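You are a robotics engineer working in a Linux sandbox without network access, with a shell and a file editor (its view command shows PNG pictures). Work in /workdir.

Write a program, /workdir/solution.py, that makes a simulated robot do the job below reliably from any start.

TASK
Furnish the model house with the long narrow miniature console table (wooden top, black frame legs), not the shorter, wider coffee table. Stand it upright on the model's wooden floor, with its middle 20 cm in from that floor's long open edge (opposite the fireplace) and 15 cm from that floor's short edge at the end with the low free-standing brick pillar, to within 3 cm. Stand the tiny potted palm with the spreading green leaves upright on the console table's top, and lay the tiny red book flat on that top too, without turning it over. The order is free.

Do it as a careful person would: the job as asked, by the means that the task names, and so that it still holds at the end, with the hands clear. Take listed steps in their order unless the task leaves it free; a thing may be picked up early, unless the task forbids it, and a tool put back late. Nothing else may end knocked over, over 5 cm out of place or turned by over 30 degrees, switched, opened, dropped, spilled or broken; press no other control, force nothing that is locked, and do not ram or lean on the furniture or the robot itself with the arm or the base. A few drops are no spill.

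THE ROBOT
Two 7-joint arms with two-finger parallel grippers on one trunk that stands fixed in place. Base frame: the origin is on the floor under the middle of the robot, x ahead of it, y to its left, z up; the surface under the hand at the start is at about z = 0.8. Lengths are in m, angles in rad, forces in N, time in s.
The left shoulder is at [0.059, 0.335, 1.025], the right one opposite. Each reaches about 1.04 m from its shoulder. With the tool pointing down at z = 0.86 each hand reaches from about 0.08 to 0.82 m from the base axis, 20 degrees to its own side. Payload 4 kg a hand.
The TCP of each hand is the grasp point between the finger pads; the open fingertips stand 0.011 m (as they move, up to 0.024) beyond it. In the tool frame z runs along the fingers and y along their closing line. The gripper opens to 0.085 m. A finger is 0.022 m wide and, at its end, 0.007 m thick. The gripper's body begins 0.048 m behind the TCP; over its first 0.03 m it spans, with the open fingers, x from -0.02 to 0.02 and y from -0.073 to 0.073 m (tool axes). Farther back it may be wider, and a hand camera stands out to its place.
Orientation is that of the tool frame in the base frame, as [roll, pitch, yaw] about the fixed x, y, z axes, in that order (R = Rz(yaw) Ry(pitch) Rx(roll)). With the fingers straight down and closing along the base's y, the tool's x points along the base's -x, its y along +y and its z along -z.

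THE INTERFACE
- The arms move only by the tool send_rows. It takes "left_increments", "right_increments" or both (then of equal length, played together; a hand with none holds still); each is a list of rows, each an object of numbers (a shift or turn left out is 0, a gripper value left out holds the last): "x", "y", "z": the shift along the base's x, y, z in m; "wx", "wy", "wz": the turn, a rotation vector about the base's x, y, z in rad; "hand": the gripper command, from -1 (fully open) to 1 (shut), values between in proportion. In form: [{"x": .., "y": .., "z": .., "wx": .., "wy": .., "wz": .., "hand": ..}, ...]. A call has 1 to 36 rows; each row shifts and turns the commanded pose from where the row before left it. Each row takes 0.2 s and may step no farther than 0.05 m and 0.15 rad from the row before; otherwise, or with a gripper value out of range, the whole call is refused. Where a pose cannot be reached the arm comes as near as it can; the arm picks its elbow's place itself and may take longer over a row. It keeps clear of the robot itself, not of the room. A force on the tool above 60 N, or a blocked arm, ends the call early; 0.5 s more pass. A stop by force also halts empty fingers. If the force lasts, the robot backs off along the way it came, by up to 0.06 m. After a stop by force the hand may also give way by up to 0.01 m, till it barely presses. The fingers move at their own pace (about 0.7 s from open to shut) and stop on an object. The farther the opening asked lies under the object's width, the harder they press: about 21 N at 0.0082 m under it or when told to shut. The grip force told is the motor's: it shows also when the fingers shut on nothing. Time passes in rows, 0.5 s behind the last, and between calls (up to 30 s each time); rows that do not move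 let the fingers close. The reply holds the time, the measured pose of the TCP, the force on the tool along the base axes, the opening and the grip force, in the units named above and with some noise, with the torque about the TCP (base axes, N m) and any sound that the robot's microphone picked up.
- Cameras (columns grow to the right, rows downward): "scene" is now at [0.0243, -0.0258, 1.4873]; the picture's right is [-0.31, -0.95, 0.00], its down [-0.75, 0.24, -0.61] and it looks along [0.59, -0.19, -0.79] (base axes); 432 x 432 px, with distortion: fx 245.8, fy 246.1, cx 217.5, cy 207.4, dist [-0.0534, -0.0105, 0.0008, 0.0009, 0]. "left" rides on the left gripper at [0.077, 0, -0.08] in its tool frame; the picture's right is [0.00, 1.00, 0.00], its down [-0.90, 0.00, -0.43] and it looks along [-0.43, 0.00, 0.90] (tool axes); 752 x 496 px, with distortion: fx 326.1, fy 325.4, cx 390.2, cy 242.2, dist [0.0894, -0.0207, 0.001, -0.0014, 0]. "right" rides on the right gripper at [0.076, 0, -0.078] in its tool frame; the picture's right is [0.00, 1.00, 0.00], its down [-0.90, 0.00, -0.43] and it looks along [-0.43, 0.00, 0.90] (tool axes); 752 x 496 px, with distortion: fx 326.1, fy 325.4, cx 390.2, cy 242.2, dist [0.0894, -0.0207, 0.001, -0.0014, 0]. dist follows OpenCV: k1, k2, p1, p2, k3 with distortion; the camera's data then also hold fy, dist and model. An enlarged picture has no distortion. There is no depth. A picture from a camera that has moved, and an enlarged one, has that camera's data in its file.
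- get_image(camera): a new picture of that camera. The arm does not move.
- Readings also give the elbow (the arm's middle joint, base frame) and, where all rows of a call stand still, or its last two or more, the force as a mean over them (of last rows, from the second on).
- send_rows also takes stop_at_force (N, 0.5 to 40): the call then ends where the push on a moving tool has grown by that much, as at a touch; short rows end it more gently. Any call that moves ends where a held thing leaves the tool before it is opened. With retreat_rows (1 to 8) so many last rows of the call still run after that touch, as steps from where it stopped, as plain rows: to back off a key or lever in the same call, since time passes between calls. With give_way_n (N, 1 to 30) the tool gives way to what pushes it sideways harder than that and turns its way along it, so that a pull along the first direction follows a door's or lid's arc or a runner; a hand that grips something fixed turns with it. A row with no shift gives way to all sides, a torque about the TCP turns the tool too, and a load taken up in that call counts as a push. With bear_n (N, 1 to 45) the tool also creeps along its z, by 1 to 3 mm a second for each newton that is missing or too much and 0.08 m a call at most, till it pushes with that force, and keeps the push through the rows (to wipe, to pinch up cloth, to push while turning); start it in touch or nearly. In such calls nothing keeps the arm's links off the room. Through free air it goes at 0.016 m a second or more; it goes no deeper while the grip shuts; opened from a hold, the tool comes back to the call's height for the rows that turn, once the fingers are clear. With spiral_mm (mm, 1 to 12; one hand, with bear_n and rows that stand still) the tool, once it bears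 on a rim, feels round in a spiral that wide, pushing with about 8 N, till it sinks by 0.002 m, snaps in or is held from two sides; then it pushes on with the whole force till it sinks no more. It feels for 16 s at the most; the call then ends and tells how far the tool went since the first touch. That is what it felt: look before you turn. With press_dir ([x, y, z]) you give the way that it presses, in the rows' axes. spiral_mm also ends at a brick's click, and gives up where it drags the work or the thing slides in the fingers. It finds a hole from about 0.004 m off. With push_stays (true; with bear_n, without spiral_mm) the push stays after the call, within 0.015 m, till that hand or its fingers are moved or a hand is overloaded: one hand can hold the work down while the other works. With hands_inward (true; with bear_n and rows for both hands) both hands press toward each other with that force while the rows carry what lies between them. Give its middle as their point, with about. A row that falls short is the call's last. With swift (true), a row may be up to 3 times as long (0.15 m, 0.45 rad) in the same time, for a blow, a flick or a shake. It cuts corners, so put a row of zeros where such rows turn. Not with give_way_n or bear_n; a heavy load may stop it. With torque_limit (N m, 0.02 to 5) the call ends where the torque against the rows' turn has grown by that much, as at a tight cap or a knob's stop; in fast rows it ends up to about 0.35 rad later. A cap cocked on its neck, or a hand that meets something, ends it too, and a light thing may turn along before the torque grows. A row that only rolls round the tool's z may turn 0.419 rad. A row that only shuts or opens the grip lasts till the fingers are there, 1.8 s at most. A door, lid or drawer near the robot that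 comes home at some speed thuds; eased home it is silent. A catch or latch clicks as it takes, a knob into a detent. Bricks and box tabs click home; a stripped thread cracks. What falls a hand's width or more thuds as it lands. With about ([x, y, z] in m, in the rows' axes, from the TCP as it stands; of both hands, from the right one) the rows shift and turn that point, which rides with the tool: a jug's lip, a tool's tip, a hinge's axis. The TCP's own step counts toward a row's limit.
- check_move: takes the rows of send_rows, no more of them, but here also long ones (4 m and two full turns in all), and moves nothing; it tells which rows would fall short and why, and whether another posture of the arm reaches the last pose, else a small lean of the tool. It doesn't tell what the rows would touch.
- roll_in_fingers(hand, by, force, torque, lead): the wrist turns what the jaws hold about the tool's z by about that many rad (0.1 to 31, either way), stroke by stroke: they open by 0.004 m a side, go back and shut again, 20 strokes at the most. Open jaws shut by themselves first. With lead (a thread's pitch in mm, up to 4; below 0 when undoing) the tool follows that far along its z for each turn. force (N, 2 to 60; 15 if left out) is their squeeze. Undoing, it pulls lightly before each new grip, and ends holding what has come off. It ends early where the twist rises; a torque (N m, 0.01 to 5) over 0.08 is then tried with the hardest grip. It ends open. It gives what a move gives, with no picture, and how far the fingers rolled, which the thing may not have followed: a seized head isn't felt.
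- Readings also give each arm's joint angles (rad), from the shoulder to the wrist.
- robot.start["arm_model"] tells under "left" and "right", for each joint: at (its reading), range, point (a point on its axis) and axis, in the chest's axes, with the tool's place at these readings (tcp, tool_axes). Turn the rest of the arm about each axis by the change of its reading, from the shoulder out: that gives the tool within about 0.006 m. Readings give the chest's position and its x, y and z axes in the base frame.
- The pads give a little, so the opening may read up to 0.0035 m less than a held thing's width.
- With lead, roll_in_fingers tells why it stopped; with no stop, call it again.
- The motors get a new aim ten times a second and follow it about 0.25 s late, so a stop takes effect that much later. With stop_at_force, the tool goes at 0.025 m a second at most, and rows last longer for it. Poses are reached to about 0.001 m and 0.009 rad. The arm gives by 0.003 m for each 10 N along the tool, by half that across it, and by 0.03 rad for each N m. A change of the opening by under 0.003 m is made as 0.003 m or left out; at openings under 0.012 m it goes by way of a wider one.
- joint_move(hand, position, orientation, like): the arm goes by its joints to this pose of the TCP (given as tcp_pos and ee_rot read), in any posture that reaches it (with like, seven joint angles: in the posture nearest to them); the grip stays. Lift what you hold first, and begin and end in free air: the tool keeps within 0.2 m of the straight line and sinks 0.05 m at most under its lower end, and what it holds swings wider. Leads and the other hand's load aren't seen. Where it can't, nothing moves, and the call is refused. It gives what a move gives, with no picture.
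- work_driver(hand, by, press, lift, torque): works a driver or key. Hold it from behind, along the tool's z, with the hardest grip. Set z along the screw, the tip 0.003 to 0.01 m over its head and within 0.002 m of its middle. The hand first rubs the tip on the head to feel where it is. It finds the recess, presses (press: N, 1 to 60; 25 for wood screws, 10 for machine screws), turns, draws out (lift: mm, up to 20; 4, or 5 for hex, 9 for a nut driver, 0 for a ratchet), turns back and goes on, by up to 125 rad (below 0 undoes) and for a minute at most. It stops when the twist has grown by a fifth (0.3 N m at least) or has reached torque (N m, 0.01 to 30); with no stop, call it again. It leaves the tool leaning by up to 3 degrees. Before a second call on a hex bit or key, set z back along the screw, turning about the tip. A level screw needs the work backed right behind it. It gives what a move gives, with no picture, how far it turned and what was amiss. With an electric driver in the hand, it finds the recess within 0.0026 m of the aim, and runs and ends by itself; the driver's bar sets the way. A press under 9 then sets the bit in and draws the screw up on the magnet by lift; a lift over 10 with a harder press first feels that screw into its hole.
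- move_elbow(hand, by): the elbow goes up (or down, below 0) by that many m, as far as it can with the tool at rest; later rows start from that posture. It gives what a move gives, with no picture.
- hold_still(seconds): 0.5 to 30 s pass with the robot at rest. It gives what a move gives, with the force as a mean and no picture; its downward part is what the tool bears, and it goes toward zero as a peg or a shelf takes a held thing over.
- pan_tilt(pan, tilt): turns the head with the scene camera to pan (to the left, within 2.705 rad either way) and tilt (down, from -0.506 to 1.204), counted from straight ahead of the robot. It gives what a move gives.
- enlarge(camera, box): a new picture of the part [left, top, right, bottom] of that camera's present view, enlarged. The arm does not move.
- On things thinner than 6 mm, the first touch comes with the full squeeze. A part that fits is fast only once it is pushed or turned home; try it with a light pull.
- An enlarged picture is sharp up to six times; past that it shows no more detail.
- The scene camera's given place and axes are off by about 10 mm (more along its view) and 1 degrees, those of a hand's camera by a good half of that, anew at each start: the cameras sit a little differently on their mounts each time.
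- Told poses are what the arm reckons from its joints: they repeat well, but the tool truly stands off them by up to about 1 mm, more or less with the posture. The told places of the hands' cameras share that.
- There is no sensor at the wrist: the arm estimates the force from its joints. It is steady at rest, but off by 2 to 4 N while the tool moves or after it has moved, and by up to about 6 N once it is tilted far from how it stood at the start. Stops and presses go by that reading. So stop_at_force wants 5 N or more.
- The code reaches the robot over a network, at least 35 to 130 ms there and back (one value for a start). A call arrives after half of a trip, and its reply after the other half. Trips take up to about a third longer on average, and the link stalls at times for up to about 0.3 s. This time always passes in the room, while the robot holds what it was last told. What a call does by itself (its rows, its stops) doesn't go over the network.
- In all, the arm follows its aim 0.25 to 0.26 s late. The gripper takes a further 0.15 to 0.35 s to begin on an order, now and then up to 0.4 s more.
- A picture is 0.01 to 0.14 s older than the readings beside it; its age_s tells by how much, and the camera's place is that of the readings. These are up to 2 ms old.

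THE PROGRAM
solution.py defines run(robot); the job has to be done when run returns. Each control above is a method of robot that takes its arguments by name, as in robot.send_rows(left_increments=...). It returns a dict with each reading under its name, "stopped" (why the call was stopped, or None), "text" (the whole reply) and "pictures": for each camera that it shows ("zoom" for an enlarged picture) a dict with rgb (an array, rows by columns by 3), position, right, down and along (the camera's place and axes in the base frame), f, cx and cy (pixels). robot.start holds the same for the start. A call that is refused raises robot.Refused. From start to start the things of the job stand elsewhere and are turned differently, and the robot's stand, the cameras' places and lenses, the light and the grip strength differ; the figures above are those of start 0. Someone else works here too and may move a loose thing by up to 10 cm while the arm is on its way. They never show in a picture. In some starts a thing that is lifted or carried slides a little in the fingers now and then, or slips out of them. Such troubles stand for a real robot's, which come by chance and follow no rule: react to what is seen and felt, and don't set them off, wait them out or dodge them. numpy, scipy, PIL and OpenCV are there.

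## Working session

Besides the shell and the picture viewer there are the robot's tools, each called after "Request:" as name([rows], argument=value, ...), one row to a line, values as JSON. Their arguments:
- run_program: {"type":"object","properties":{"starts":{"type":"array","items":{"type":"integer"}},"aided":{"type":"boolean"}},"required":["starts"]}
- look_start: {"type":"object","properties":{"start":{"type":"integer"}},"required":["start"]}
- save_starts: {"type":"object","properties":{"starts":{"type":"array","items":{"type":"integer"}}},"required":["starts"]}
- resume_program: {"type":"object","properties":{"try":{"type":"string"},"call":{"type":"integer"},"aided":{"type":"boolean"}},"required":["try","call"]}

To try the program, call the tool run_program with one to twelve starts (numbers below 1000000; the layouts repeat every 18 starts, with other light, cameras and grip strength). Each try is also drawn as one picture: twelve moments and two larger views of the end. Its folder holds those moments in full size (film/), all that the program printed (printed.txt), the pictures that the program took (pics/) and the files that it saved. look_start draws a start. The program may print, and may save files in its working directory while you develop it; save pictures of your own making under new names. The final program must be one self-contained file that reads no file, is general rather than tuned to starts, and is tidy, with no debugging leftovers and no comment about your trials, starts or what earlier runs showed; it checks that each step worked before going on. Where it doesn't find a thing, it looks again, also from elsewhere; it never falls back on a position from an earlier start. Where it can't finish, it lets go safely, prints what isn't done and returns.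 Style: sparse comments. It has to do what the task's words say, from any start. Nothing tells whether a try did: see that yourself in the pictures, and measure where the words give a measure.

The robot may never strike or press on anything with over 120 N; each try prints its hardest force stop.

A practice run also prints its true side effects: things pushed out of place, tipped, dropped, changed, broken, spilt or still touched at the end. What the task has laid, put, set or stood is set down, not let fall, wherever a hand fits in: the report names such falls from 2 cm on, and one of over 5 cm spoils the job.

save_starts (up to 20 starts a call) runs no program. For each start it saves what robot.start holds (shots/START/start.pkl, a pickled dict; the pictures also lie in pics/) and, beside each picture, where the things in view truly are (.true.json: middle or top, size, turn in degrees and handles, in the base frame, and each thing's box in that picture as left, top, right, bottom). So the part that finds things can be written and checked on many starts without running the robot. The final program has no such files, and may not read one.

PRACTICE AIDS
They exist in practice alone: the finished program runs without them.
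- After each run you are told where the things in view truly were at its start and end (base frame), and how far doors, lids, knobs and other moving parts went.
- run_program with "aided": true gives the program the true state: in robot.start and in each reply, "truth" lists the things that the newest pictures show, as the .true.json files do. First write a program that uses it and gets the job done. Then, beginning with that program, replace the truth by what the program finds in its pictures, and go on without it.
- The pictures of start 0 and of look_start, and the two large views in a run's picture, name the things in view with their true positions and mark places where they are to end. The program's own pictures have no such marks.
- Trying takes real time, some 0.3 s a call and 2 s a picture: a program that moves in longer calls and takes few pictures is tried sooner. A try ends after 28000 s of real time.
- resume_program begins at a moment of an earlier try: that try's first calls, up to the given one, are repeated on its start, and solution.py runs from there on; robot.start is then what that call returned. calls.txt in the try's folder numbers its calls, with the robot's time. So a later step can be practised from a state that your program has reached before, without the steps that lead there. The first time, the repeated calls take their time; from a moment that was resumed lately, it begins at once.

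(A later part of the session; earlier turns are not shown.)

```bash
cd /workdir && cat src/c_find.py
```

```text
@dataclass
class Thing:
    """A box, told by the middle of its underside; a fallen thing is one that has the wrong side up."""
    name: str
    foot: np.ndarray
    axes: np.ndarray
    size: np.ndarray
    fallen: bool = False
    points: np.ndarray = None

    @property
    def yaw(self):
        return np.arctan2(self.axes[1, 0], self.axes[0, 0])

    @property
    def place(self):
        """The point under its middle, at the level of its lowest corner."""
        return self.at([0, 0, self.size[2] / 2]) - abs(self.axes[2]) @ self.size / 2 * UP

    def at(self, local):
        return self.foot + np.asarray(local) @ self.axes.T

    def local(self, points):
        return (points - self.foot) @ self.axes

    def top(self, share):
        """A grid of points on that share of its upper face."""
        return self.at(np.stack([*share / 2 * np.mgrid[-1:1:25j, -1:1:17j], np.ones((25, 17))], -1) * self.size)

    def contains(self, points, margin):
        local = self.local(points)
        return (outline_distance(local, self.size) < margin) & (local[..., 2] < self.size[2] + margin)


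def outline_distance(local, size):
    return (abs(local[..., :2]) - size[:2] / 2).max(-1)


class Grid:
    """Square cells over a patch of the bench; rows run along x and columns along y."""

    def __init__(self, points, cell, border=0.0):
        self.cell, self.low = cell, np.min(points, 0)[:2] - border
        self.shape = tuple(self.index(np.max(points, 0)[:2] + border) + 1)

    def index(self, points):
        return np.round((np.asarray(points)[..., :2] - self.low) / self.cell).astype(int)

    def place(self, index):
        return self.low + np.asarray(index) * self.cell

    def cells(self):
        return self.place(np.stack(np.indices(self.shape), -1))

    def kernel_cells(self, radius, yaw):
        count = int(radius / self.cell)
        cells = np.stack(np.mgrid[-count:count + 1, -count:count + 1], -1) * self.cell
        return cells @ yawed(yaw)[:2, :2]

    def marks(self, points):
        marked = np.zeros(self.shape, np.uint8)
        marked[tuple(self.index(points).T)] = 1
        return cv2.dilate(marked, np.ones((3, 3)))

    def best_match(self, images, kernels_at, yaws):
        """Score, place and yaw at which the kernels fit the images best."""
        best = (-np.inf,)
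        for yaw in yaws:
            scores = sum(cv2.filter2D(np.float32(image), -1, np.float32(kernel), borderType=cv2.BORDER_CONSTANT)
                         for image, kernel in zip(images, kernels_at(yaw)))
            if scores.max() > best[0]:
                best = scores.max(), self.place(np.unravel_index(scores.argmax(), scores.shape)), yaw
        return best


def clusters(points, gap=0.004):
    if len(points) < 20:
        return []
    pairs = spatial.cKDTree(points).query_pairs(gap, output_type="ndarray")
    links = sparse.coo_matrix((np.ones(len(pairs)), pairs.T), shape=(len(points),) * 2)
    labels = csgraph.connected_components(links, directed=False)[1]
    counts = np.bincount(labels)
    return [points[labels == k] for k in np.argsort(-counts) if counts[k] >= 20]


def extent(values, trim=1):
    """Middle and size of the values' range, without the outermost few."""
    low, high = np.percentile(values, [trim, 100 - trim], axis=0)
    return (low + high) / 2, high - low


@dataclass
class Floor:
    """The model's floor; from the corner by the low pillar it lies toward -x and -y of its own axes."""
    corner: np.ndarray
    yaw: float

    def inset(self, points):
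        return (self.corner - points) @ yawed(self.yaw)[:, :2]

    def spot(self, inset):
        return self.corner - np.asarray(inset) @ yawed(self.yaw)[:, :2].T

    def ground_at(self, points, margin=0.0):
        return self.corner[2] - FLOOR_THICKNESS * (self.inset(points) < -margin).any(-1)

    def walls(self):
        return np.vstack([self.spot(np.mgrid[a:b:0.006, c:d:0.006].reshape(2, -1).T) + height * UP
                          for a, b, c, d, height in WALLS])


def find_floor(scan, bench):
    top = bench + FLOOR_THICKNESS
    grid = Grid(scan.points, 0.002, 0.05)
    cells = np.insert(grid.cells(), 2, top, -1)
    warmth = np.array([cv2.remap(view.chroma()[..., 1] - scan.tint[1], np.float32(view.project(cells)), None,
                                 cv2.INTER_NEAREST, borderValue=-9) for view in scan.views])
    second = np.sort(warmth, 0)[-2]
    wood = np.where(second > -5, np.clip((second - 0.22) / 0.1, -1, 1), 0)
    rise = scan.points[:, 2] - top
    images = wood, grid.marks(scan.points[abs(rise) < 0.003]), grid.marks(scan.points[abs(rise - 0.09) < 0.03])

    def corner(yaw):
        inset = -grid.kernel_cells(0.2, yaw)
        edge = np.where((inset < [0.19, 0.15]).all(-1), inset.min(-1), 1)
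        band, line = np.sign(edge) * (abs(edge) < 0.015), abs(edge) < 0.0015
        pillar = (abs(inset - [0.065, 0.075]) < [0.04, 0.045]).all(-1)
        return band / abs(band).sum(), line / line.sum(), 2 * pillar / pillar.sum()

    yaw = grid.best_match(images, corner, np.radians(np.arange(-45, 46, 1.5)))[2]
    score, place, yaw = grid.best_match(images, corner, yaw + np.radians(np.arange(-1.5, 1.6, 0.25)))
    return Floor(np.r_[place, top], yaw) if score > 1.7 else None


def find_upright_table(scan, floor):
    """The long narrow outline of a wooden top, at its height over the bench or over the floor."""
    size, found = SIZE[TABLE], []
    for ground in floor.corner[2] - np.array([FLOOR_THICKNESS, 0]):
        level = scan.points[abs(scan.points[:, 2] - ground - size[2]) < 0.003]
        if len(level) < 100:
            continue
        grid = Grid(level, 0.002, 0.03)

        def outline(yaw):
            local = grid.kernel_cells(0.075, yaw)
            distance = outline_distance(local, size)
            rim, around = abs(distance + 0.0005) < 0.001, abs(distance - 0.007) < 0.002
            ends = rim & (abs(local[..., 0]) > size[0] / 2 - 0.002)
            return [0.8 * rim / rim.sum() + 0.2 * ends / ends.sum() - 0.7 * around / around.sum()]

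        score, place, yaw = grid.best_match([grid.marks(level)], outline, np.radians(np.arange(0, 180, 2)))
        table = Thing(TABLE, np.r_[place, ground], yawed(yaw), size)
        if score > 0.68 and scan.share(WOOD, table.top(0.7)).mean() > 0.5:
            own = level[table.contains(level, 0.004)]
            yaw = min(yaw + np.arange(-0.05, 0.05, 0.003), key=lambda a: extent(own @ yawed(a)[:, 1], 2)[1])
            middle = yawed(yaw) @ extent(own @ yawed(yaw))[0]
            found.append((score, Thing(TABLE, np.r_[middle[:2], np.median(own[:, 2]) - size[2]], yawed(yaw), size)))
    return max(found, key=lambda f: f[0])[1] if found else None


def table_wires():
    """Points along the rim of the top and along the bars of the frame, and which of them are on bars."""
    x, y, z = SIZE[TABLE] * [0.5, 0.5, 1] - [0.001, 0.0007, 0.0003]
    under, wires = z - 0.004, []
    for side in (-1, 1):
        leg = [[side * x, y, under], [side * x, y, 0.001], [side * x, -y, 0.001], [side * x, -y, under]]
        wires += [np.linspace(a, b, 8) for a, b in zip(leg, leg[1:])]
        wires += [np.linspace([-x, side * y, under], [x, side * y, under], 13),
                  np.linspace([-x, side * y, z], [x, side * y, z], 25),
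                  np.linspace([side * x, -y, z], [side * x, y, z], 6)]
    wires = np.vstack(wires)
    return wires, wires[:, 2] < z - 0.001


WIRES, ON_BAR = table_wires()


def wires_in_sight(view, table):
    """Which of the wire points the table's top does not hide."""
    eye = table.local(view.origin)
    share = (table.size[2] - 0.0015 - WIRES[:, 2]) / (eye[2] - WIRES[:, 2])
    beside = outline_distance(WIRES + share[:, None] * (eye - WIRES), table.size) > 0
    return (~ON_BAR | beside | (share < 0)) & view.shows(table.at(WIRES))


def table_guesses(points, bench):
    """Poses that lay a long edge of the top on a line of points, the best backed first."""
    low, cell = points.min(0) - 0.01, 0.002
    filled = np.zeros(np.int32((points.max(0) + 0.01 - low) / cell), bool)
    filled[tuple(np.int32((points - low) / cell).T)] = True
    filled = ndimage.maximum_filter(filled, 3)

    def backed(places):
        return filled[tuple(np.moveaxis(np.int32((places - low) / cell).clip(0, np.subtract(filled.shape, 1)), -1, 0))]

    ends = points[np.unique(np.round(points / 0.004), axis=0, return_index=True)[1]]
    a, b = ends[spatial.cKDTree(ends).query_pairs(0.124, output_type="ndarray").T]
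    lines = np.flatnonzero((np.linalg.norm(b - a, axis=1) > 0.112) & (abs(b - a)[:, 2] < 0.045))
    lines = lines[backed(np.linspace(a[lines], b[lines], 17)).mean(0) > 0.75] if len(lines) else lines
    if not len(lines):
        return []
    middles, runs = (a + b)[lines] / 2, (b - a)[lines]
    distinct = np.unique(np.round(np.hstack([middles / 0.003, runs / 0.01])), axis=0, return_index=True)[1]
    middles, (x, y, z) = middles[distinct], runs[distinct].T
    level = Rotation.from_euler("ZY", np.column_stack([np.arctan2(y, x), -np.arctan2(z, np.hypot(x, y))])).as_matrix()
    guesses = []
    for roll, side in itertools.product(np.radians(np.arange(0, 360, 10)), (-1, 1)):
        axes = level @ Rotation.from_euler("x", roll).as_matrix()
        feet = middles - axes @ [0, side * 0.011, 0.0355]
        wires = feet[:, None] + WIRES @ axes.transpose(0, 2, 1)
        scores = backed(wires).mean(1) * (wires[..., 2].min(1) > bench - 0.005)
        guesses += [(scores[k], Thing(TABLE, feet[k], axes[k], SIZE[TABLE])) for k in np.argsort(-scores)[:3]]
    return [table for _, table in sorted(guesses, key=lambda guess: -guess[0])[:60]]


def fit_table(scan, tree, raised, table):
    """Draws the wires onto the scan's points, and scores the fit by points, colours and free outline."""
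    views = [view for view in scan.views if view.shows(table.at(WIRES)).mean() > 0.8]
    if len(views) < 2:
        return 0, table
    for reach in np.linspace(0.005, 0.002, 15):
        sight = np.array([wires_in_sight(view, table) for view in views])
        seen = sight.mean(0) > 0.6
        distances, nearest = tree.query(table.at(WIRES))
        backed = seen & (distances < reach)
        if backed.sum() < 30:
            return 0, table
        wires, points = WIRES[backed], scan.points[nearest[backed]]
        axes = Rotation.align_vectors(points - points.mean(0), wires - wires.mean(0))[0].as_matrix()
        table = replace(table, foot=points.mean(0) - axes @ wires.mean(0), axes=axes, fallen=axes[2, 2] < 0.94)
    bars = sight[:, ON_BAR]
    pale_bars = np.mean(bars & ~np.array([view.sees(DARK, table.at(WIRES[ON_BAR])) for view in views])) * bars.mean()
    pale_top = np.mean([~view.sees(DARK, table.top(0.7)) & ~view.sees(WOOD, table.top(0.7)) for view in views])
    local = table.local(raised)
    outside = outline_distance(local[abs(local[:, 2] - 0.035) < 0.005], table.size)
    clutter = np.sum(abs(outside - 0.008) < 0.004) / (1 + np.sum(abs(outside) < 0.003))
    return backed.sum() / seen.sum() - pale_bars - pale_top - clutter, table


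def find_tipped_table(scan, floor):
    """The table in any pose, by its wire frame."""
    bench = floor.corner[2] - FLOOR_THICKNESS
    rise = scan.points[:, 2] - floor.ground_at(scan.points, 0.002)
    raised = scan.points[(rise > 0.003) & (rise < 0.075)]
    if len(raised) < 100:
        return None
    tree = spatial.cKDTree(scan.points)
    fits = [fit_table(scan, tree, raised, guess) for guess in table_guesses(raised, bench)]
    fits = [(score, table) for score, table in fits if score > 0.45 and -0.005 < table.place[2] - bench < 0.04]
    return max(fits, key=lambda fit: fit[0])[1] if fits else None


def book_in(view, top):
    """Middle and yaw of a red cover of the book's size close to the given point."""
    for contour in cv2.findContours(np.uint8(view.masks[BOOK]), cv2.RETR_EXTERNAL, cv2.CHAIN_APPROX_NONE)[0]:
        middle, sides, angle = cv2.minAreaRect(np.float32(view.on_plane(contour[:, 0], top[2])[:, :2] * 1000))
        middle, misfit = np.divide(middle, 1000), np.sort(sides)[::-1] / 1000 - SIZE[BOOK][:2]
        if np.linalg.norm(middle - top[:2]) < 0.006 and (abs(misfit - 0.0005) < 0.0025).all():
            return np.r_[middle, np.radians(angle + 90 * (sides[1] > sides[0]))]
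    return None


def find_book(scan):
    """The red book; it counts as fallen if its title does not show."""
    for points in clusters(scan.coloured[BOOK]):
        middle, size = extent(points)
        if not 0.009 < size[:2].min() <= size[:2].max() < 0.024:
            continue
        top = np.r_[middle[:2], np.percentile(points[:, 2], 70)]
        fits = np.array([fit for fit in (book_in(view, top) for view in scan.showing(top)) if fit is not None])
        if len(fits) >= 2:
            yaw = fits[0, 2] + np.median(wrap(fits[:, 2] - fits[0, 2], np.pi))
            book = Thing(BOOK, np.r_[np.median(fits[:, :2], 0), top[2] - SIZE[BOOK][2]], yawed(yaw), SIZE[BOOK])
            plain = [view.sees(BOOK, book.top(0.7)).mean() > 0.93 for view in scan.showing(top)]
            return replace(book, fallen=np.mean(plain) > 0.4)
    return None


def fallen_palm(scan, leaves, top):
    """The palm on its side, with x toward its crown, if its pot shows beside the leaves rather than under them."""
    crown = extent(leaves)[0][:2]
    grid = Grid([crown], 0.0005, 0.028)
    cells = grid.cells()
    grey = scan.share(POT, np.insert(cells, 2, top - 0.007, -1))
    radius, distance = np.linalg.norm(grid.kernel_cells(0.008, 0), axis=-1), np.linalg.norm(cells - crown, axis=-1)
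    disc, ring = radius < 0.0035, abs(radius - 0.007) < 0.001
    scores = ndimage.convolve(grey, disc / disc.sum() - 0.7 * ring / ring.sum()) * (abs(distance - 0.0115) < 0.0055)
    if scores.max() < 0.45 or grey[distance < 0.004].mean() > 0.1:
        return None
    pot = grid.place(np.unravel_index(scores.argmax(), scores.shape))
    pot = np.average(cells, (0, 1), (grey * (np.linalg.norm(cells - pot, axis=-1) < 0.0065))[..., None] * [1, 1])
    green = cells[(scan.share(PALM, np.insert(cells, 2, top - 0.005, -1)) > 0.4) & (distance < 0.016)]
    green = np.vstack([green, leaves[:, :2]])
    axes = yawed(np.arctan2(*(crown - pot)[::-1]))[:2, :2]
    axes = yawed(np.arctan2(*(axes @ [0.0125, extent((green - pot) @ axes[:, 1])[0]])[::-1]))
    return Thing(PALM, np.r_[pot, top - FALLEN_PALM_SIZE[2]] + 0.0075 * axes[:, 0], axes, FALLEN_PALM_SIZE, True, leaves)


def find_palm(scan, floor):
    for leaves in clusters(scan.coloured[PALM], 0.005):
        middle, size = extent(leaves)
        if 0.011 < size[:2].max() < 0.027 and middle[2] < floor.corner[2] + 0.073:
            top = np.percentile(leaves[:, 2], 95)
            axes = yawed(max(np.arange(0, np.pi, 0.05), key=lambda a: extent(leaves @ yawed(a)[:, 0])[1]))
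            foot = np.r_[(axes @ extent(leaves @ axes)[0])[:2], top - LEAF_HEIGHT]
            return fallen_palm(scan, leaves, top) or Thing(PALM, foot, axes, SIZE[PALM], False, leaves)
    return None


def table_offset(view, table, ahead, left):
    """How far the top lies to the left of where it was seen, judged by the half toward the camera."""
    length, width, height = table.size
    along, across = np.mgrid[0.01:length / 2 + 0.015:0.0005, -0.03:0.0301:0.0005]
    points = table.at(height * UP) + along[..., None] * ahead + across[..., None] * left
    top = cv2.remap(np.log(cv2.GaussianBlur(view.rgb, (0, 0), 1).astype(np.float32) + 25),
                    np.float32(view.project(points)), None, cv2.INTER_LINEAR, borderMode=cv2.BORDER_REPLICATE)
    sides = np.linalg.norm(np.gradient(top[along[:, 0] < length / 2 - 0.005].mean(0), axis=0), axis=1)
    ends = np.linalg.norm(np.gradient(top[:, abs(across[0]) < 0.008].mean(1), axis=0), axis=1)
    sides, apart = ndimage.maximum_filter(sides, 3), round(width / 0.0005)
    pairs = np.minimum(sides[:-apart], sides[apart:])
    offset = across[0, pairs.argmax()] + width / 2
    end = ends[abs(along[:, 0] - length / 2) < 0.005].max()
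    return offset if abs(offset) < 0.005 and min(pairs.max(), end) > 0.025 else None


def offset_in_close_up(view, thing, left):
    """How far the thing lies toward the hand's left of where it was seen; None if it is not there any more."""
    if thing.name == TABLE and thing.fallen:
        bars = thing.at(WIRES[ON_BAR & wires_in_sight(view, thing)])
        return 0.0 if len(bars) > 15 and view.sees(DARK, bars).mean() > 0.6 else None
    if thing.name == TABLE:
        return table_offset(view, thing, np.cross(left, thing.axes[:, 2]), left)
    if thing.name == BOOK:
        fit = book_in(view, thing.at(thing.size[2] * UP))
        if fit is None or abs(wrap(fit[2] - thing.yaw, np.pi)) > 0.2:
            return None
        return (fit[:2] - thing.foot[:2]) @ left[:2]
    middle = thing.points.mean(0)
    leaves = view.on_plane(np.argwhere(view.masks[PALM])[:, ::-1], middle[2])
    leaves = leaves[np.linalg.norm(leaves - middle, axis=1) < 0.018]
    if len(leaves) < 200 or np.linalg.norm(leaves.mean(0) - middle) > 0.006:
        return None
    return extent(leaves @ left, 0.3)[0] - extent(thing.points @ left)[0]
```

```bash
cd /workdir && cat src/d_plan.py src/e_arm.py
```

```text
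def hand_boxes(opening):
    """Boxes round the gripper and its camera, as low and high corners in tool axes from the fingertips."""
    half = opening * 500
    # Millimetres: from and to above the tips, behind, ahead, to each side.
    parts = np.array([(0, 6, 11.5, 11.5, half + 7), (6, 37, 11.5, 11.5, half + 14), (37, 50, 14.5, 14.5, half + 34),
                      (50, 62, 14.5, 14.5, half + 41), (62, 78, 20, 20, half + 50), (78, 104, 20, 20, 69),
                      (104, 150, 52, 40, 69), (104, 150, 0, 104, 14), (150, 210, 52, 40, 69), (150, 210, 0, 90, 46),
                      (210, 300, 52, 90, 69)]) / 1000
    start, end, behind, ahead, side = parts.T
    return np.stack([np.column_stack([-behind, -side, -end]), np.column_stack([ahead, side, -start])], 1)


def corners(box):
    return np.array(list(itertools.product(*box.T)))


def gaps(points, tcp, axes, opening):
    local = np.float32((points - tcp) @ axes - [0, 0, TCP_TO_TIPS]).T
    return np.min([np.maximum(low[:, None] - local, local - high[:, None]).max(0)
                   for low, high in np.float32(hand_boxes(opening))], 0)


def is_steep(axes):
    return -axes[2, 2] < np.cos(0.52)


class Room:
    """All that stands higher than a place and could meet a hand there, as columns of points."""

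    def __init__(self, cloud, floor, place):
        self.floor, self.level = floor, place[2]
        distance = np.linalg.norm((cloud - place)[:, :2], axis=1)
        order = [k for k in np.argsort(-cloud[:, 2]) if cloud[k, 2] > self.level + 0.003 and distance[k] < 0.36]
        cell = np.where(distance[order] < 0.06, 0.0015, 0.005)[:, None]
        tops = cloud[order][np.unique(np.round(cloud[order, :2] / cell) * cell, axis=0, return_index=True)[1]]
        columns = np.vstack([tops - drop * UP for drop in np.arange(0, 0.3, 0.01)])
        self.points = columns[columns[:, 2] > self.level + 0.003]

    def lean_price(self, tcp, axes):
        """A steep lean is for the clearing alone, with the wrist out of the house."""
        if not is_steep(axes):
            return 0
        askew = abs(wrap(np.arctan2(-axes[1, 2], -axes[0, 2]) - self.floor.yaw - WAY_OUT))
        away = abs(self.floor.inset(tcp) - CLEARING)
        allowed = -axes[2, 2] > 0.4 and askew < 0.6 and (away < [0.09, 0.07]).all()
        return 4 * askew + 40 * np.linalg.norm(away) if allowed else np.inf

    def rate(self, tcp, axes, opening):
        """Rates the hand's clearance at that pose; minus infinity where it does not fit or reach."""
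        price = self.lean_price(tcp, axes)
        if price == np.inf or spare_reach(tcp + 0.03 * UP, axes) < 0:
            return -np.inf
        twist = abs(tool_angles(axes, tcp)[0] - azimuth(tcp))
        if twist > 2.5:
            return -np.inf
        across = np.linalg.norm((self.points - tcp) @ axes[:, :2], axis=1)
        points = self.points[across < 0.13]
        millimetres = gaps(points, tcp, axes, opening) * 1000
        flat = points[:, 2] < self.level + 0.0055
        tall, low = (np.sort(np.r_[millimetres[part], 99, 99])[1] for part in (~flat, flat))
        if tall < -1:
            return -np.inf
        return min(tall, 4) * 2 + min(tall, 10) * 0.5 + np.clip(low, -3, 2) * 0.6 - 0.3 * twist - price


@dataclass
class Load:
    """A held thing as it is to be set down: its foot and its axes in the tool frame."""
    name: str
    size: np.ndarray
    foot: np.ndarray
    frame: np.ndarray
    opening: float

    def tool_pose(self, foot, yaw):
        axes = yawed(yaw) @ self.frame.T
        return foot - axes @ self.foot, axes

    def bodies(self, axes):
        """Corners of the thing's and the hand's boxes, from the thing's foot in base axes."""
        own = corners(self.size * np.array([[-0.5, -0.5, 0], [0.5, 0.5, 1]])) @ self.frame.T
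        hand = [corners(box) + [0, 0, TCP_TO_TIPS] - self.foot for box in hand_boxes(self.opening - 0.007)]
        return [body @ axes.T for body in [own] + hand]


@dataclass
class Grasp:
    """A pose of the tool on a thing, and that thing told from the side that is to come down."""
    tips: np.ndarray
    axes: np.ndarray
    width: float
    price: float
    rest: Thing
    turns_left: int
    over_ground: float = None
    opening: float = 0.04

    @property
    def tcp(self):
        return self.tips - TCP_TO_TIPS * self.axes[:, 2]

    def load(self, rest, tcp, axes):
        return Load(rest.name, rest.size, (rest.foot - tcp) @ axes, axes.T @ rest.axes, self.opening)


def grasps_from_above(thing):
    def grasp(turn, tilt, shift, height, width, lowest, price):
        axes = thing.axes @ tool_axes([turn, tilt, 0])
        middle = thing.at(yawed(turn) @ [shift, 0, height])
        if thing.name == PALM and not (thing.fallen and abs(np.sin(turn)) > 0.5):
            middle += axes[:, 1] * extent((thing.points - middle) @ axes[:, 1])[0]
        tips = middle + axes[:, 2] * (height - lowest - 0.011 * abs(np.sin(tilt))) / np.cos(tilt)
        return Grasp(tips, axes, width, price + 6 * abs(tilt), thing, int(thing.fallen),
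                     None if thing.name == TABLE else lowest)

    tilts, quarters = (0, 0.15, -0.15, 0.3), list(enumerate(np.arange(4) * np.pi / 2))
    if thing.name == TABLE:
        return [grasp(turn, tilt, shift, 0.034, thing.size[1], 0.021, 120 * abs(shift))
                for turn, tilt, shift in itertools.product((0, np.pi), tilts + (0.45,), np.arange(-3, 4) * 0.012)
                if not thing.fallen]
    if thing.name == BOOK:
        return [grasp(turn, tilt, shift + np.clip(tilt / 40, -0.007, 0.007), 0.002, thing.size[1 - k % 2], 0,
                      k % 2 + 24 * abs(tilt) + 300 * abs(shift))
                for (k, turn), tilt in itertools.product(quarters, (0, 0.1, 0.2, -0.2, 0.35, -0.35, 0.5))
                for shift in np.arange(-2, 3) * (0.003 if abs(tilt) < 0.15 else 0.0015)]
    if thing.fallen:
        return [grasp(turn + skew, tilt, shift + 0.004 * np.cos(turn), 0.006, thing.size[1 - k % 2], 0.001,
                      4 * (k % 2) + 6 * abs(skew) + 300 * abs(shift))
                for (k, turn), skew, tilt, shift in itertools.product(quarters, (0, 0.25, -0.25), tilts,
                                                                      np.arange(-2, 3) * 0.004)]
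    return [grasp(turn, tilt, shift, 0.014, extent(thing.points @ yawed(thing.yaw + turn)[:, 1])[1] + 0.0024, 0.002,
                  1.5 * abs(np.sin(2 * turn)) + 0.7 * abs(np.cos(turn)) + 400 * abs(shift))
            for turn, tilt, shift in itertools.product(np.arange(24) * np.pi / 12, tilts, (0, 0.003, -0.003))]


def leg_grasps(table):
    """Grasps on a leg frame, closing along the table's length, so that leaning the tool rolls the table."""
    # Heading and tilt in the table's cross-section, the tips' place there, and quarter turns left afterwards.
    holds = [(0, -0.66, 0.010, 0.0083, 0), (np.pi, 0.91, 0.006, 0.010, 0), (0, -1.57, -0.005, 0.008, 1),
             (np.pi, 1.57, -0.005, 0.008, 1), (0, -2.23, 0, 0.017, 1), (np.pi, 2.48, 0, 0.017, 1),
             (0, -np.pi, 0, 0.018, 2)]
    length, width, height = table.size
    grasps = []
    for side, end, (heading, tilt, across, up, turns) in itertools.product((-1, 1), (-1, 1), holds):
        section = table.axes @ yawed(side * np.pi / 2)
        axes = section @ pitched(turns * np.pi / 2)
        size = np.array([height, length, width] if turns == 1 else [width, length, height])
        rest = Thing(TABLE, table.at(height / 2 * UP) - size[2] / 2 * axes[:, 2], axes, size)
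        tips = table.foot + section @ [across, end * (length - BAR) / 2, up]
        grasps.append(Grasp(tips, section @ tool_axes([heading, tilt, 0]), BAR, 0, rest, turns))
    return grasps


def turning_grasps(thing):
    """Grasps with the wrist leaning so far that leaning it the other way turns a fallen thing over."""
    if thing.name == TABLE:
        return leg_grasps(thing)
    if thing.name == PALM:
        rest = Thing(PALM, thing.at([-0.011, 0, 0.004]), thing.axes @ pitched(1.36), SIZE[PALM])
        return [Grasp(thing.at([-0.0036, 0, 0.0085]), thing.axes @ tool_axes([np.pi, 0.79, 0]), 0.021, 0, rest, 0, 0.0007)]
    # The book is let go on end and well past upright, so that it tips onto its back.
    return [Grasp(thing.foot + axes @ [-0.002, 0, 0.0097], axes @ tool_axes([np.pi, 1.08, 0]), thing.size[1], 0,
                  Thing(BOOK, thing.foot + axes @ [-0.0122, 0, 0.0037], axes @ pitched(1.87), np.full(3, 0.02)), 0, 0)
            for axes in (thing.axes, thing.axes @ yawed(np.pi))]


def plan_grasp(thing, cloud, floor):
    room = Room(cloud, floor, thing.place)
    # Under a fingertip even a veneer is too much for the thin book, so every edge near it counts.
    edges = cloud[thing.contains(cloud, 0.03) & ~thing.contains(cloud, 0.006), :2]
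    edges = np.insert(edges, 2, thing.foot[2] + 0.0015, -1)
    options = grasps_from_above(thing) + (turning_grasps(thing) if thing.fallen else [])
    best = (-np.inf, None)
    for grasp, (slack, extra) in itertools.product(options, ((0.01, 0), (0.006, 1))):
        opening = max(grasp.width, 0.007) + slack
        rating = room.rate(grasp.tcp, grasp.axes, opening) - grasp.price - extra - 25 * grasp.turns_left
        if thing.name == BOOK and rating > best[0]:
            rating -= min(np.sum(gaps(edges, grasp.tcp, grasp.axes, opening) < 0.001) / 8, 7)
        if rating > best[0]:
            best = rating, replace(grasp, opening=opening)
    if best[1] is None:
        raise Setback(f"no room to take the {thing.name}")
    return best[1]


def plan_placing(load, options, cloud, floor, sequels=()):
    """Picks among (foot, yaw, price) the one with the most room, also for one of the holds that are to follow."""
    room = Room(cloud, floor, np.mean([foot for foot, _, _ in options], 0))
    best = (-np.inf, None)
    for foot, yaw, price in options:
        if room.lean_price(*load.tool_pose(foot, yaw)) == np.inf:
            continue
        if sequels:
            price -= max(-25, *(room.rate(*hold.tool_pose(foot, yaw), hold.opening) for hold in sequels))
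        rating = room.rate(*load.tool_pose(foot, yaw), load.opening) - price if 15 - price > best[0] else -np.inf
        if rating > best[0] and Thing(load.name, foot, yawed(yaw), load.size).contains(room.points, 0.004).sum() < 3:
            best = rating, (foot, yaw)
    if best[1] is None:
        raise Setback(f"no room to set the {load.name} down")
    return best[1]


def plan_carry(load, start, end, cloud, ground_at):
    """Waypoints that keep the load low: round things rather than over them, turning where there is room."""
    feet = [tcp + tool_axes(angles) @ load.foot for tcp, angles in (start, end)]
    grid = Grid(feet, 0.004, 0.2)
    cells = np.insert(grid.cells(), 2, 0, -1)
    ground = ground_at(cells)
    heights = ground.astype(np.float32)
    index = grid.index(cloud)
    inside = ((index >= 0) & (index < grid.shape)).all(1)
    np.maximum.at(heights, tuple(index[inside].T), cloud[inside, 2])
    headroom = 0.014 if load.name == TABLE else 0.008
    between = (abs(cells - np.mean(feet, 0))[..., :2] < abs(feet[1] - feet[0])[:2] / 2 + 0.08).all(-1)

    def lowest(angles):
        """Least height of the foot over each cell, and the price of a step there."""
        axes, level = tool_axes(angles), np.full(grid.shape, -np.inf)
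        for body in load.bodies(axes):
            outline = cv2.convexHull(np.int32(np.round(body[:, 1::-1] / grid.cell)))
            radius = int(abs(outline).max()) + 2
            kernel = cv2.fillConvexPoly(np.zeros((2 * radius + 1,) * 2, np.uint8), outline + radius, 1)
            kernel = cv2.dilate(kernel, np.ones((3, 3), np.uint8))
            level = np.maximum(level, cv2.dilate(heights, kernel) - body[:, 2].min() + headroom)
        tight = ndimage.maximum_filter(level, 5) - level > 0.01
        usable = between & (spare_reach(cells + level[..., None] * UP - axes @ load.foot, axes) > 0)
        return level, 1 + ((level - ground) / 0.02) ** 2 + 0.7 * tight + 1000 * ~usable

    numbers = np.arange(heights.size).reshape(grid.shape)
    links = [(numbers[:, :-1], numbers[:, 1:], 1), (numbers[:-1], numbers[1:], 1),
             (numbers[:-1, :-1], numbers[1:, 1:], 1.41), (numbers[:-1, 1:], numbers[1:, :-1], 1.41)]
    a, b, length = np.hstack([(p.ravel(), q.ravel(), np.full(p.size, d)) for p, q, d in links])
    a, b = a.astype(int), b.astype(int)
    turn = np.linspace(start[1], end[1], 2 + int(abs(end[1] - start[1]).sum() / 0.25))
    stages = [lowest(angles) for angles in turn]
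    searches = [csgraph.dijkstra(sparse.coo_matrix((length * (price.flat[a] + price.flat[b]) / 2, (a, b)),
                                                   shape=(heights.size,) * 2),
                                 directed=False, indices=numbers[tuple(grid.index(foot))], return_predecessors=True)
                for foot, (_, price) in zip(feet, (stages[0], stages[-1]))]
    turning_level, turning_price = np.max(stages, 0).reshape(2, -1)
    turning = np.argmin(searches[0][0] + searches[1][0] + 10 * turning_price)
    legs = []
    for foot, (_, angles), (level, _), (_, before) in zip(feet, (start, end), (stages[0], stages[-1]), searches):
        path = [turning]
        while before[path[-1]] >= 0:
            path.append(before[path[-1]])
        levels = level.flat[path]
        levels[0] = turning_level[turning]
        places = cells.reshape(-1, 3)[path] + ndimage.maximum_filter(levels, 9)[:, None] * UP
        places = np.vstack([places[::3], np.r_[foot[:2], places[-1, 2]]])
        legs.append([(place, angles) for place in places])
    turning = [(np.maximum(legs[0][0][0], legs[1][0][0]), angles) for angles in turn[1:-1]]
    return [(place - tool_axes(angles) @ load.foot, angles) for place, angles in legs[0][::-1] + turning + legs[1]]


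class Arm:
    """The left arm with its gripper and camera."""

    def __init__(self, robot):
        self.robot, self.reading = robot, robot.start
        self.lens = robot.start["pictures"]["left"]
        self.mount, self.asked = np.zeros(6), FULL_OPENING

    @property
    def tcp(self):
        return np.array(self.reading["left_tcp_pos"])

    @property
    def axes(self):
        return Rotation.from_euler("xyz", self.reading["left_ee_rot"]).as_matrix()

    @property
    def angles(self):
        return tool_angles(self.axes, self.tcp)

    @property
    def width(self):
        return self.reading["left_width"]

    def send(self, side, poses, **options):
        """Plays the poses, one a row, and lets the arm settle. Tells why it stopped early, if it did."""
        here = self.reading[side + "_tcp_pos"], Rotation.from_euler("xyz", self.reading[side + "_ee_rot"]).as_matrix()
        rows = [dict(zip(("x", "y", "z", "wx", "wy", "wz"),
                         np.r_[b[0] - a[0], Rotation.from_matrix(b[1] @ a[1].T).as_rotvec()].tolist()))
                for a, b in zip([here] + poses, poses + poses[-1:])]
        rows.append({"x": 0.0})
        for first in range(0, len(rows), 36):
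            self.reading = self.robot.send_rows(**{side + "_increments": rows[first:first + 36]}, **options)
            if self.reading["stopped"]:
                return self.reading["stopped"]
        return None

    def play(self, waypoints, step, **options):
        poses, last = [], np.r_[self.tcp, self.angles]
        for position, angles in waypoints:
            goal = np.r_[position, angles]
            count = max(np.linalg.norm(goal[:3] - last[:3]) / step, np.abs(goal[3:] - last[3:]).sum() / 0.13, 1)
            poses += [(p[:3], tool_axes(p[3:])) for p in np.linspace(last, goal, int(np.ceil(count)) + 1)[1:]]
            last = goal
        return self.send("left", poses, **options)

    def follow(self, waypoints, step=0.04, **options):
        stopped = self.play(waypoints, step, **options)
        if stopped or np.linalg.norm(self.tcp - waypoints[-1][0]) > 0.006:
            raise Setback(f"the hand did not get there: {stopped or 'out of reach'}")

    def touch_down(self, expected, beyond):
        """Creeps down to a little beyond the expected height; true if something held the hand up."""
        bottom = np.r_[self.tcp[:2], expected - beyond], self.angles
        for _ in range(4):
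            before = self.tcp[2]
            if not self.play([bottom], 0.001, stop_at_force=5):
                return False
            if self.tcp[2] < expected + 0.0025 or self.tcp[2] > before - 0.001:
                break
        return True

    def holding(self):
        return self.reading["left_gripper_force"] > 6 and self.width > self.asked + 0.0008

    def set_opening(self, opening):
        command = float(np.clip(1 - 2 * opening / FULL_OPENING, -1, 1))
        self.reading = self.robot.send_rows(left_increments=[{"hand": command}])
        self.asked = opening

    def look(self, target=None, span=None, over_fingers=True):
        """Enlarges a span around the target, or else all that the open fingers leave free."""
        f, cx, cy = (self.lens[k] for k in ("f", "cx", "cy"))
        rows, columns = self.lens["rgb"].shape[:2]
        lowest = cy + 0.18 * f if over_fingers else rows
        u, v, half = cx, 0, lowest / 2 * columns / rows
        if target is not None:
            x, y, z = (target - self.tcp) @ self.axes - CAMERA
            depth = 0.903 * z - 0.43 * x
            u, v = cx + f * y / depth, cy - f * (0.903 * x + 0.43 * z) / depth
            half = min(half, f * span / 2 / depth)
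        tall = half * rows / columns
        u, v = np.clip(u, half, columns - half), np.clip(v, tall, lowest - tall)
        reply = self.robot.enlarge(camera="left", box=[round(k) for k in (u - half, v - tall, u + half, v + tall)])
        return View(reply["pictures"]["zoom"], self.mount)

    def get_ready(self):
        """Folds the right arm up out of the way and gives the left one a posture with room in every joint."""
        shoulder = SHOULDER * [1, -1, 1]
        position = np.array(self.reading["right_tcp_pos"])
        bearing = np.arctan2(*(position - shoulder)[1::-1])
        start = Rotation.from_euler("xyz", self.reading["right_ee_rot"]).as_matrix()
        poses, last = [], np.r_[position, bearing, 0]

        def axes(turn, pitch):
            return Rotation.from_euler("ZY", [turn, -pitch]).as_matrix() @ yawed(-bearing) @ start

        for turn, pitch, wrist in ((bearing, 0.9, [0.3, 0, 0.5]), (-0.3, 1.2, [0.18, 0, 0.55])):
            goal = np.r_[shoulder + yawed(turn) @ wrist + WRIST_TO_TCP * axes(turn, pitch)[:, 2], turn, pitch]
            poses += [(p[:3], axes(*p[3:])) for p in np.linspace(last, goal, 19)[1:]]
            last = goal
        self.send("right", poses)
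        self.reading = self.robot.joint_move(
            hand="left", position=[0.5, 0.15, 1.08], like=[0.3, 0.45, 0, 1.45, 0, 1.25, 0],
            orientation=Rotation.from_matrix(tool_axes([0, 0.25, 0])).as_euler("xyz").tolist())
```

```bash
cd /workdir && cat src/f_job.py src/z_dev.py
```

```text
class Job:
    def __init__(self, robot):
        self.arm = Arm(robot)
        self.bench, self.tint, self.floor = BENCH_GUESS, None, None
        self.mapped = np.empty((0, 3))
        self.last_seen = {}
        self.table = self.load = None
        self.undone = [TABLE, BOOK, PALM]

    @property
    def cloud(self):
        return np.vstack([self.mapped, self.floor.walls()])

    def column(self, tcp, angles):
        """Waypoints straight up to the travel height, drawn in toward the shoulder where reach runs out."""
        heights = np.arange(self.bench + TRAVEL_HEIGHT, tcp[2] + 0.01, -0.035)[::-1]
        return [within_reach(np.r_[tcp[:2], z], angles) for z in heights]

    def rise(self):
        waypoints = self.column(self.arm.tcp, self.arm.angles)
        if waypoints:
            self.arm.follow(waypoints)
        if self.arm.width < FULL_OPENING - 0.005:
            self.arm.set_opening(FULL_OPENING)

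    def views_from(self, stations, target=None, span=None):
        self.rise()
        views = []
        for x, y, heading, tilt in stations:
            angles = np.array([heading, tilt, 0])
            self.arm.follow([within_reach([x, y, self.bench + CAMERA_HEIGHT] - tool_axes(angles) @ CAMERA, angles)])
            views.append(self.arm.look(target, span))
        return views

    def take_in(self, scan):
        """Puts a scan into the map and names the things of the job that it shows."""
        high = scan.points[:, 2] > self.bench + 0.03
        fresh = np.vstack([scan.points[~high]] + clusters(scan.points[high], 0.008))
        old = self.mapped
        confirmed = spatial.cKDTree(fresh).query(old, distance_upper_bound=0.012)[0] < 1
        self.mapped = np.vstack([old[~scan.covers(old) | (confirmed & (old[:, 2] > self.bench + 0.075))], fresh])
        things = (find_upright_table(scan, self.floor) or find_tipped_table(scan, self.floor),
                  find_book(scan), find_palm(scan, self.floor))
        things = {thing.name: thing for thing in things if thing}
        self.last_seen.update({name: thing.place for name, thing in things.items()})
        return things

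    def survey(self):
        """Looks over the bench and the house; the first time, this also calibrates the camera."""
        views = self.views_from(SURVEY)
        if self.floor:
            return self.take_in(Scan(views, self.bench, self.tint))
        self.arm.mount, features = calibrate(views)
        self.tint = np.median([view.chroma()[::8, ::8] for view in views[:6]], (0, 1, 2))
        self.bench = np.percentile(features[:, 2], 15)
        scan = Scan(views, self.bench, self.tint)
        levels = scan.points[abs(scan.points[:, 2] - self.bench) < 0.005, 2]
        self.bench = max(np.arange(levels.min(), levels.max(), 0.0002), key=lambda z: (abs(levels - z) < 0.0008).sum())
        self.floor = find_floor(scan, self.bench)
        if not self.floor:
            raise Setback("the floor's corner by the low pillar was not seen")
        return self.take_in(scan)

    def scan(self, point, span=0.32, twist=0.0):
        """Four views of a point, from a place that keeps the hand off the chimney."""
        inset = self.floor.inset(point)
        over = self.floor.spot(np.minimum(inset, [0.23, 0.2])) if (inset > 0.12).all() else point
        distance, bearing = np.linalg.norm((over - SHOULDER)[:2]), azimuth(over)
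        tilt = 0.2 + 1.8 * max(distance - 0.69, 0)
        heading = bearing + (1.4 if distance < 0.47 or over[1] > 0.28 else 0)
        offsets = np.array([[-1, -1, 0], [1, -1, 0], [1, 1, 0], [-1, 1, 0]]) * [0.04, 0.045, 0] @ yawed(twist).T
        places = over + (offsets - [CAMERA_HEIGHT * np.tan(tilt - 0.17), 0, 0]) @ yawed(heading).T
        views = self.views_from([(x, y, heading, tilt) for x, y, _ in places], point + 0.015 * UP, span)
        return self.take_in(Scan(views, self.bench, self.tint))

    def searches(self, name):
        """Ever wider looks for a thing, yielding what each one shows."""
        middle = self.last_seen.get(name, np.array([0.55, 0.1, self.bench]))
        yield self.scan(middle, 0.5, 0.6)
        yield self.survey()
        places = [np.array([x, y, self.bench]) for x in (0.38, 0.55, 0.72) for y in np.arange(-0.25, 0.36, 0.2)]
        for place in sorted(places, key=lambda p: np.linalg.norm(p - middle)):
            if np.linalg.norm((place - SHOULDER)[:2]) < 0.8:
                yield self.scan(place, 0.5)

    def locate(self, name):
        """A fresh, centred look at the thing and at what stands round it."""
        searches = self.searches(name)
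        for _ in range(4):
            point = self.last_seen.get(name)
            thing = None if point is None else self.scan(point).get(name)
            if thing and np.linalg.norm((thing.place - point)[:2]) < 0.03:
                return thing
            if not thing and not any(name in things for things in searches):
                break
        raise Setback(f"the {name} was not found")

    def squeeze(self, width):
        """Shuts the fingers just enough for a firm hold."""
        arm = self.arm
        for under in (0.0035, 0.0067, 0.0099):
            arm.set_opening(max(width - under, 0))
            if (arm.holding() and arm.width > arm.asked + 0.0018) or width - under < 0.015:
                break
        return arm.holding()

    def belonging_to(self, thing, points):
        if thing.name != TABLE:
            return thing.contains(points, 0.003 if thing.name == BOOK else 0.004)
        x, _, z = thing.local(points).T
        return thing.contains(points, 0.007) & ((z > 0.025) | ((abs(x) > 0.053) & (z > -0.005)))

    def take(self, thing):
        arm, name = self.arm, thing.name
        cloud = self.cloud
        grasp = plan_grasp(thing, cloud[~self.belonging_to(thing, cloud)], self.floor)
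        tcp, back, left = grasp.tcp, -grasp.axes[:, 2], -grasp.axes[:, 1]
        angles = tool_angles(grasp.axes, tcp)
        hover = within_reach(tcp + 0.03 * back + 0.015 * UP, angles)
        arm.set_opening(grasp.opening)
        arm.follow(self.column(*hover)[::-1] + [hover], 0.03)
        target, span = thing.at(thing.size[2] * UP), 0.07
        if name == TABLE:
            target, span = target + 0.035 * grasp.axes[:, 0] * (not thing.fallen), 0.2 if thing.fallen else 0.16
        view = arm.look(target, span, over_fingers=False)
        view.sort_colours(self.tint)
        offset = offset_in_close_up(view, thing, left)
        if offset is None:
            raise Setback(f"the {name} is no longer where it was seen")
        shift = offset * left
        above = tcp + shift + (0 if grasp.over_ground is None else 0.004) * UP
        arm.follow([(above + 0.028 * back, angles), (above, angles)], 0.006, stop_at_force=8)
        if grasp.over_ground is not None:
            if arm.touch_down(tcp[2] - grasp.over_ground, 0.0035):
                shift[2] = arm.tcp[2] + grasp.over_ground - tcp[2]
            arm.follow([(tcp + shift, angles)])
        self.load = grasp.load(grasp.rest, arm.tcp - shift, arm.axes)
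        if not self.squeeze(grasp.width):
            if name == BOOK and not is_steep(grasp.axes) and thing.foot[2] < self.floor.ground_at(thing.foot) + 0.01:
                self.slide_clear(thing)
            raise Setback(f"the fingers missed the {name}")
        gone = self.belonging_to(thing, self.mapped)
        if name == TABLE and not thing.fallen:
            gone |= self.belonging_to(thing, self.mapped - 0.017 * UP)
        self.mapped = self.mapped[~gone]
        return grasp

    def slide_clear(self, book):
        """The fingertips have ridden up on the book: draws it toward barer ground."""
        arm, cloud = self.arm, self.cloud
        edges = spatial.cKDTree(cloud[~book.contains(cloud, 0.006), :2])
        room = Room(cloud[~book.contains(cloud, 0.003)], self.floor, book.foot + 0.003 * UP)
        shifts = [0.016 * yawed(angle)[:, 0] for angle in np.arange(16) * np.pi / 8]
        shifts = [shift for shift in shifts if room.rate(arm.tcp + shift, arm.axes, arm.width) > 2]
        shift = max(shifts, key=lambda s: edges.query((book.foot + s)[:2], 8)[0][-1], default=np.zeros(3))
        arm.follow([(arm.tcp + shift, arm.angles), (arm.tcp + shift + 0.012 * UP, arm.angles)], 0.004)

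    def carry(self, tcp, angles):
        """Brings the load to just over its place."""
        arm, load = self.arm, self.load
        for _ in range(3):
            way = plan_carry(load, (arm.tcp, arm.angles), (tcp, angles), self.cloud, self.floor.ground_at)
            stopped = arm.play(way + [(tcp + 0.008 * UP, angles)], 0.018)
            foot = arm.tcp + arm.axes @ load.foot
            self.last_seen[load.name] = np.r_[foot[:2], self.floor.ground_at(foot)]
            if not arm.holding():
                raise Setback(f"the {load.name} slipped out")
            if not stopped:
                break
        if np.linalg.norm(arm.tcp - tcp - 0.008 * UP) > 0.005:
            raise Setback(f"the {load.name} could not be brought to its place")

    def set_down(self, options, sequels=()):
        tcp, axes = self.load.tool_pose(*plan_placing(self.load, options, self.cloud, self.floor, sequels))
        self.carry(tcp, tool_angles(axes, tcp))
        if not self.arm.touch_down(tcp[2], 0.008):
            raise Setback(f"nothing bears the {self.load.name}")
        self.let_go()

    def let_go(self):
        arm, load, self.load = self.arm, self.load, None
        arm.set_opening(load.opening)
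        arm.follow([(arm.tcp - 0.03 * arm.axes[:, 2], arm.angles)], 0.006)

    def places_for(self, name):
        """Where the thing may go, as foot, yaw and price."""
        if name == TABLE:
            return [(self.floor.spot(GOAL + shift), self.floor.yaw + k * np.pi / 2, 4 * (k % 2) + 400 * np.hypot(*shift))
                    for shift in itertools.product((0, -0.008, 0.008), repeat=2) for k in range(4)]
        along = self.table.axes[:, 0] * np.sign(self.table.axes[:, 0] @ (self.table.foot - SHOULDER))
        best = -0.034 if name == BOOK else 0.005
        # The palm's yaw is free, so the fingers get to close across the top.
        closing = self.load.frame[1]
        yaw = self.table.yaw + (np.arctan2(closing[0], closing[1]) if name == PALM else 0)
        return [(self.table.at(SIZE[TABLE][2] * UP) + shift * along, yaw + k * np.pi / 2,
                 60 * abs(shift - best) + 2 * (k % 2)) for shift in np.arange(-0.045, 0.046, 0.005) for k in range(4)]

    def clearing(self):
        """Places on the open floor before the table's place that bear the whole load."""
        options = []
        for shift, turn in itertools.product(np.mgrid[-4:5, -1:5].reshape(2, -1).T * 0.02, np.arange(24) * np.pi / 12):
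            if CLEARING[1] + shift[1] - abs(yawed(WAY_OUT + turn)[1]) @ self.load.size / 2 > 0.02:
                options.append((self.floor.spot(CLEARING + shift), self.floor.yaw + WAY_OUT + turn, 20 * np.hypot(*shift)))
        return options

    def handle(self, thing):
        """Puts the thing in its place; a fallen one is turned in the clearing, or laid there ready for that."""
        grasp = self.take(thing)
        if not thing.fallen:
            self.set_down(self.places_for(thing.name))
            return
        sequels = [turning.load(grasp.rest, turning.tcp, turning.axes) for turning in turning_grasps(thing)
                   if turning.turns_left == grasp.turns_left - 1]
        self.set_down(self.clearing(), sequels)

    def inspect(self):
        """Looks at the table's place and notes what is left to do."""
        goal = self.floor.spot(GOAL)
        things = self.scan(goal, 0.3)
        self.table = table = things.get(TABLE)
        self.undone = []
        if not table or table.axes[2, 2] < 0.985 or abs(table.axes[2, 0]) > 0.02 or np.linalg.norm(table.foot - goal) > 0.018:
            self.undone.append(TABLE)
        for name in (BOOK, PALM):
            thing = things.get(name)
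            if not table or not thing or thing.fallen or (
                    abs(table.local(thing.foot) - SIZE[TABLE][2] * UP) > [0.054, 0.008, 0.003]).any():
                self.undone.append(name)

    def recover(self):
        """Sets down whatever is still held, in the clearing or else right below, and draws the hand up."""
        arm = self.arm
        if self.load and arm.holding():
            try:
                self.set_down(self.clearing())
            except Setback:
                if self.load and arm.holding():
                    arm.touch_down(self.bench - (arm.axes @ self.load.foot)[2], 0.003)
        if self.load:
            self.let_go()
        self.rise()

    def work(self):
        self.arm.get_ready()
        for _ in range(24):
            try:
                self.recover()
                if not self.floor:
                    self.survey()
                self.inspect()
                if not self.undone:
                    return
                self.handle(self.locate(self.undone[0]))
            except Setback as setback:
                print(setback)


def run(robot):
    job = Job(robot)
    job.work()
    print("Not done: " + ", ".join(job.undone) if job.undone else "Done.")


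# ---- development harness ----
import pickle, time, traceback
_run = run
import sys, types
sys.modules['t'] = _m = types.ModuleType('t')
for _k, _c in list(globals().items()):
    if isinstance(_c, type) and _c.__module__ == __name__: _c.__module__ = 't'; setattr(_m, _k, _c)
def run(robot):
    out = open('dev.txt', 'w'); truth = {}; keep = []; n = [0]
    KEY = {TABLE: 'miniature console table', PALM: 'miniature potted palm', BOOK: 'miniature book'}
    def log(*a):
        print('#%d' % n[0], *[np.round(x, 4).tolist() if isinstance(x, np.ndarray) else x for x in a], file=out, flush=True)
    def note(x):
        for t in x.get('truth') or []:
            if t['name'] == 'miniature book' and any(abs(t['centre'][0] - a - dx) < .003 and abs(t['centre'][1] - b - dy) < .003 for a, b in ((.664, .137), (.67, .164)) for dx in (0, -.05) for dy in (0, .05, .1)): continue
            truth[t['name']] = t
    def tr(name):
        t = truth.get(KEY[name]); return t and (t['centre'], t['yaw'], t['tilt'])
    class W:
        start = robot.start; Refused = robot.Refused
        def __getattr__(s, k):
            def f(**kw):
                x = getattr(robot, k)(**kw); n[0] += 1; note(x)
                if n[0] > 600: raise SystemError('too long')
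                if x.get('stopped'): log('   stop:', x['stopped'][:75], x.get('left_tcp_pos'), x.get('left_width'), x.get('left_gripper_force'))
                return x
            return f
    note(robot.start)
    if 'left' not in robot.start.get('pictures', {}): robot.start['pictures'] = robot.get_image(camera='left')['pictures']
    if robot.start['t'] > 20: Arm.get_ready = lambda s: None
    def hook(cls, name, after):
        old = getattr(cls, name) if cls else globals()[name]
        def new(*a, **k):
            t = time.time()
            try: r = old(*a, **k)
            except Setback as e:
                if name in ('take', 'set_down', 'locate', 'inspect', 'survey'): log('SETBACK in', name, e)
                raise
            after(r, *a); return r
        setattr(cls, name, new) if cls else globals().__setitem__(name, new)
    def took(r, job, scan):
        log('scan', len(scan.views), *[(k[-5:] + '!' * t.fallen, t.place.round(4).tolist(), round(np.degrees(t.yaw)), round(np.degrees(np.arccos(min(t.axes[2, 2], 1)))), tr(k) or '') for k, t in r.items()])
        pickle.dump((scan, dict(truth), job.bench, job.floor, job.arm.mount), open('scan%03d.pkl' % n[0], 'wb'))
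    hook(Job, 'take_in', took)
    hook(Job, 'survey', lambda r, j: log('survey', round(j.bench, 4), j.floor.spot(GOAL), j.arm.mount * 1e3))
    hook(Job, 'inspect', lambda r, j: log('undone', j.undone))
    hook(None, 'plan_grasp', lambda g, t, c, f: log('grasp', t.name, g.tcp, tool_angles(g.axes, g.tcp), round(g.width, 4), round(g.opening, 4), 'left', g.turns_left, 'rate %.1f' % Room(c, f, t.place).rate(g.tcp, g.axes, g.opening)))
    hook(None, 'offset_in_close_up', lambda r, *a: log('offset', r))
    def held(tag):
        def f(r, j, *a):
            name = j.load.name; v = j.arm.look(j.arm.tcp + j.arm.axes[:, 2] * .014, .12 if name == TABLE else .05, False) if 'truth' in robot.start else None
            log(tag, name, j.arm.tcp, j.arm.angles, j.arm.width, j.arm.reading['left_gripper_force'], tr(name))
            keep.append((tag, name, v, j.arm.tcp, j.arm.axes, tr(name))); pickle.dump(keep, open('held.pkl', 'wb'))
        return f
    hook(Job, 'take', held('picked')); hook(Job, 'carry', held('carried'))
    def way(r, load, *a):
        p = np.array([w[0] + tool_axes(w[1]) @ load.foot for w in r]); log('way', len(p), 'len %.2f' % np.linalg.norm(np.diff(p, axis=0), axis=1).sum(), 'z', ((p[::3, 2] - .8) * 1e3).round().astype(int))
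        pickle.dump((load, a[0], a[1], a[2], p), open('way%03d.pkl' % n[0], 'wb'))
    hook(None, 'plan_carry', way)
    hook(None, 'plan_placing', lambda r, *a: log('place', r[0], round(r[1], 2)))
    hook(Arm, 'touch_down', lambda r, arm, e, b: log('touch', r, 'off %.1f' % ((arm.tcp[2] - e) * 1e3)))
    try: _run(W())
    except Exception: log(traceback.format_exc()); print('CRASH', traceback.format_exc()[-300:])
```

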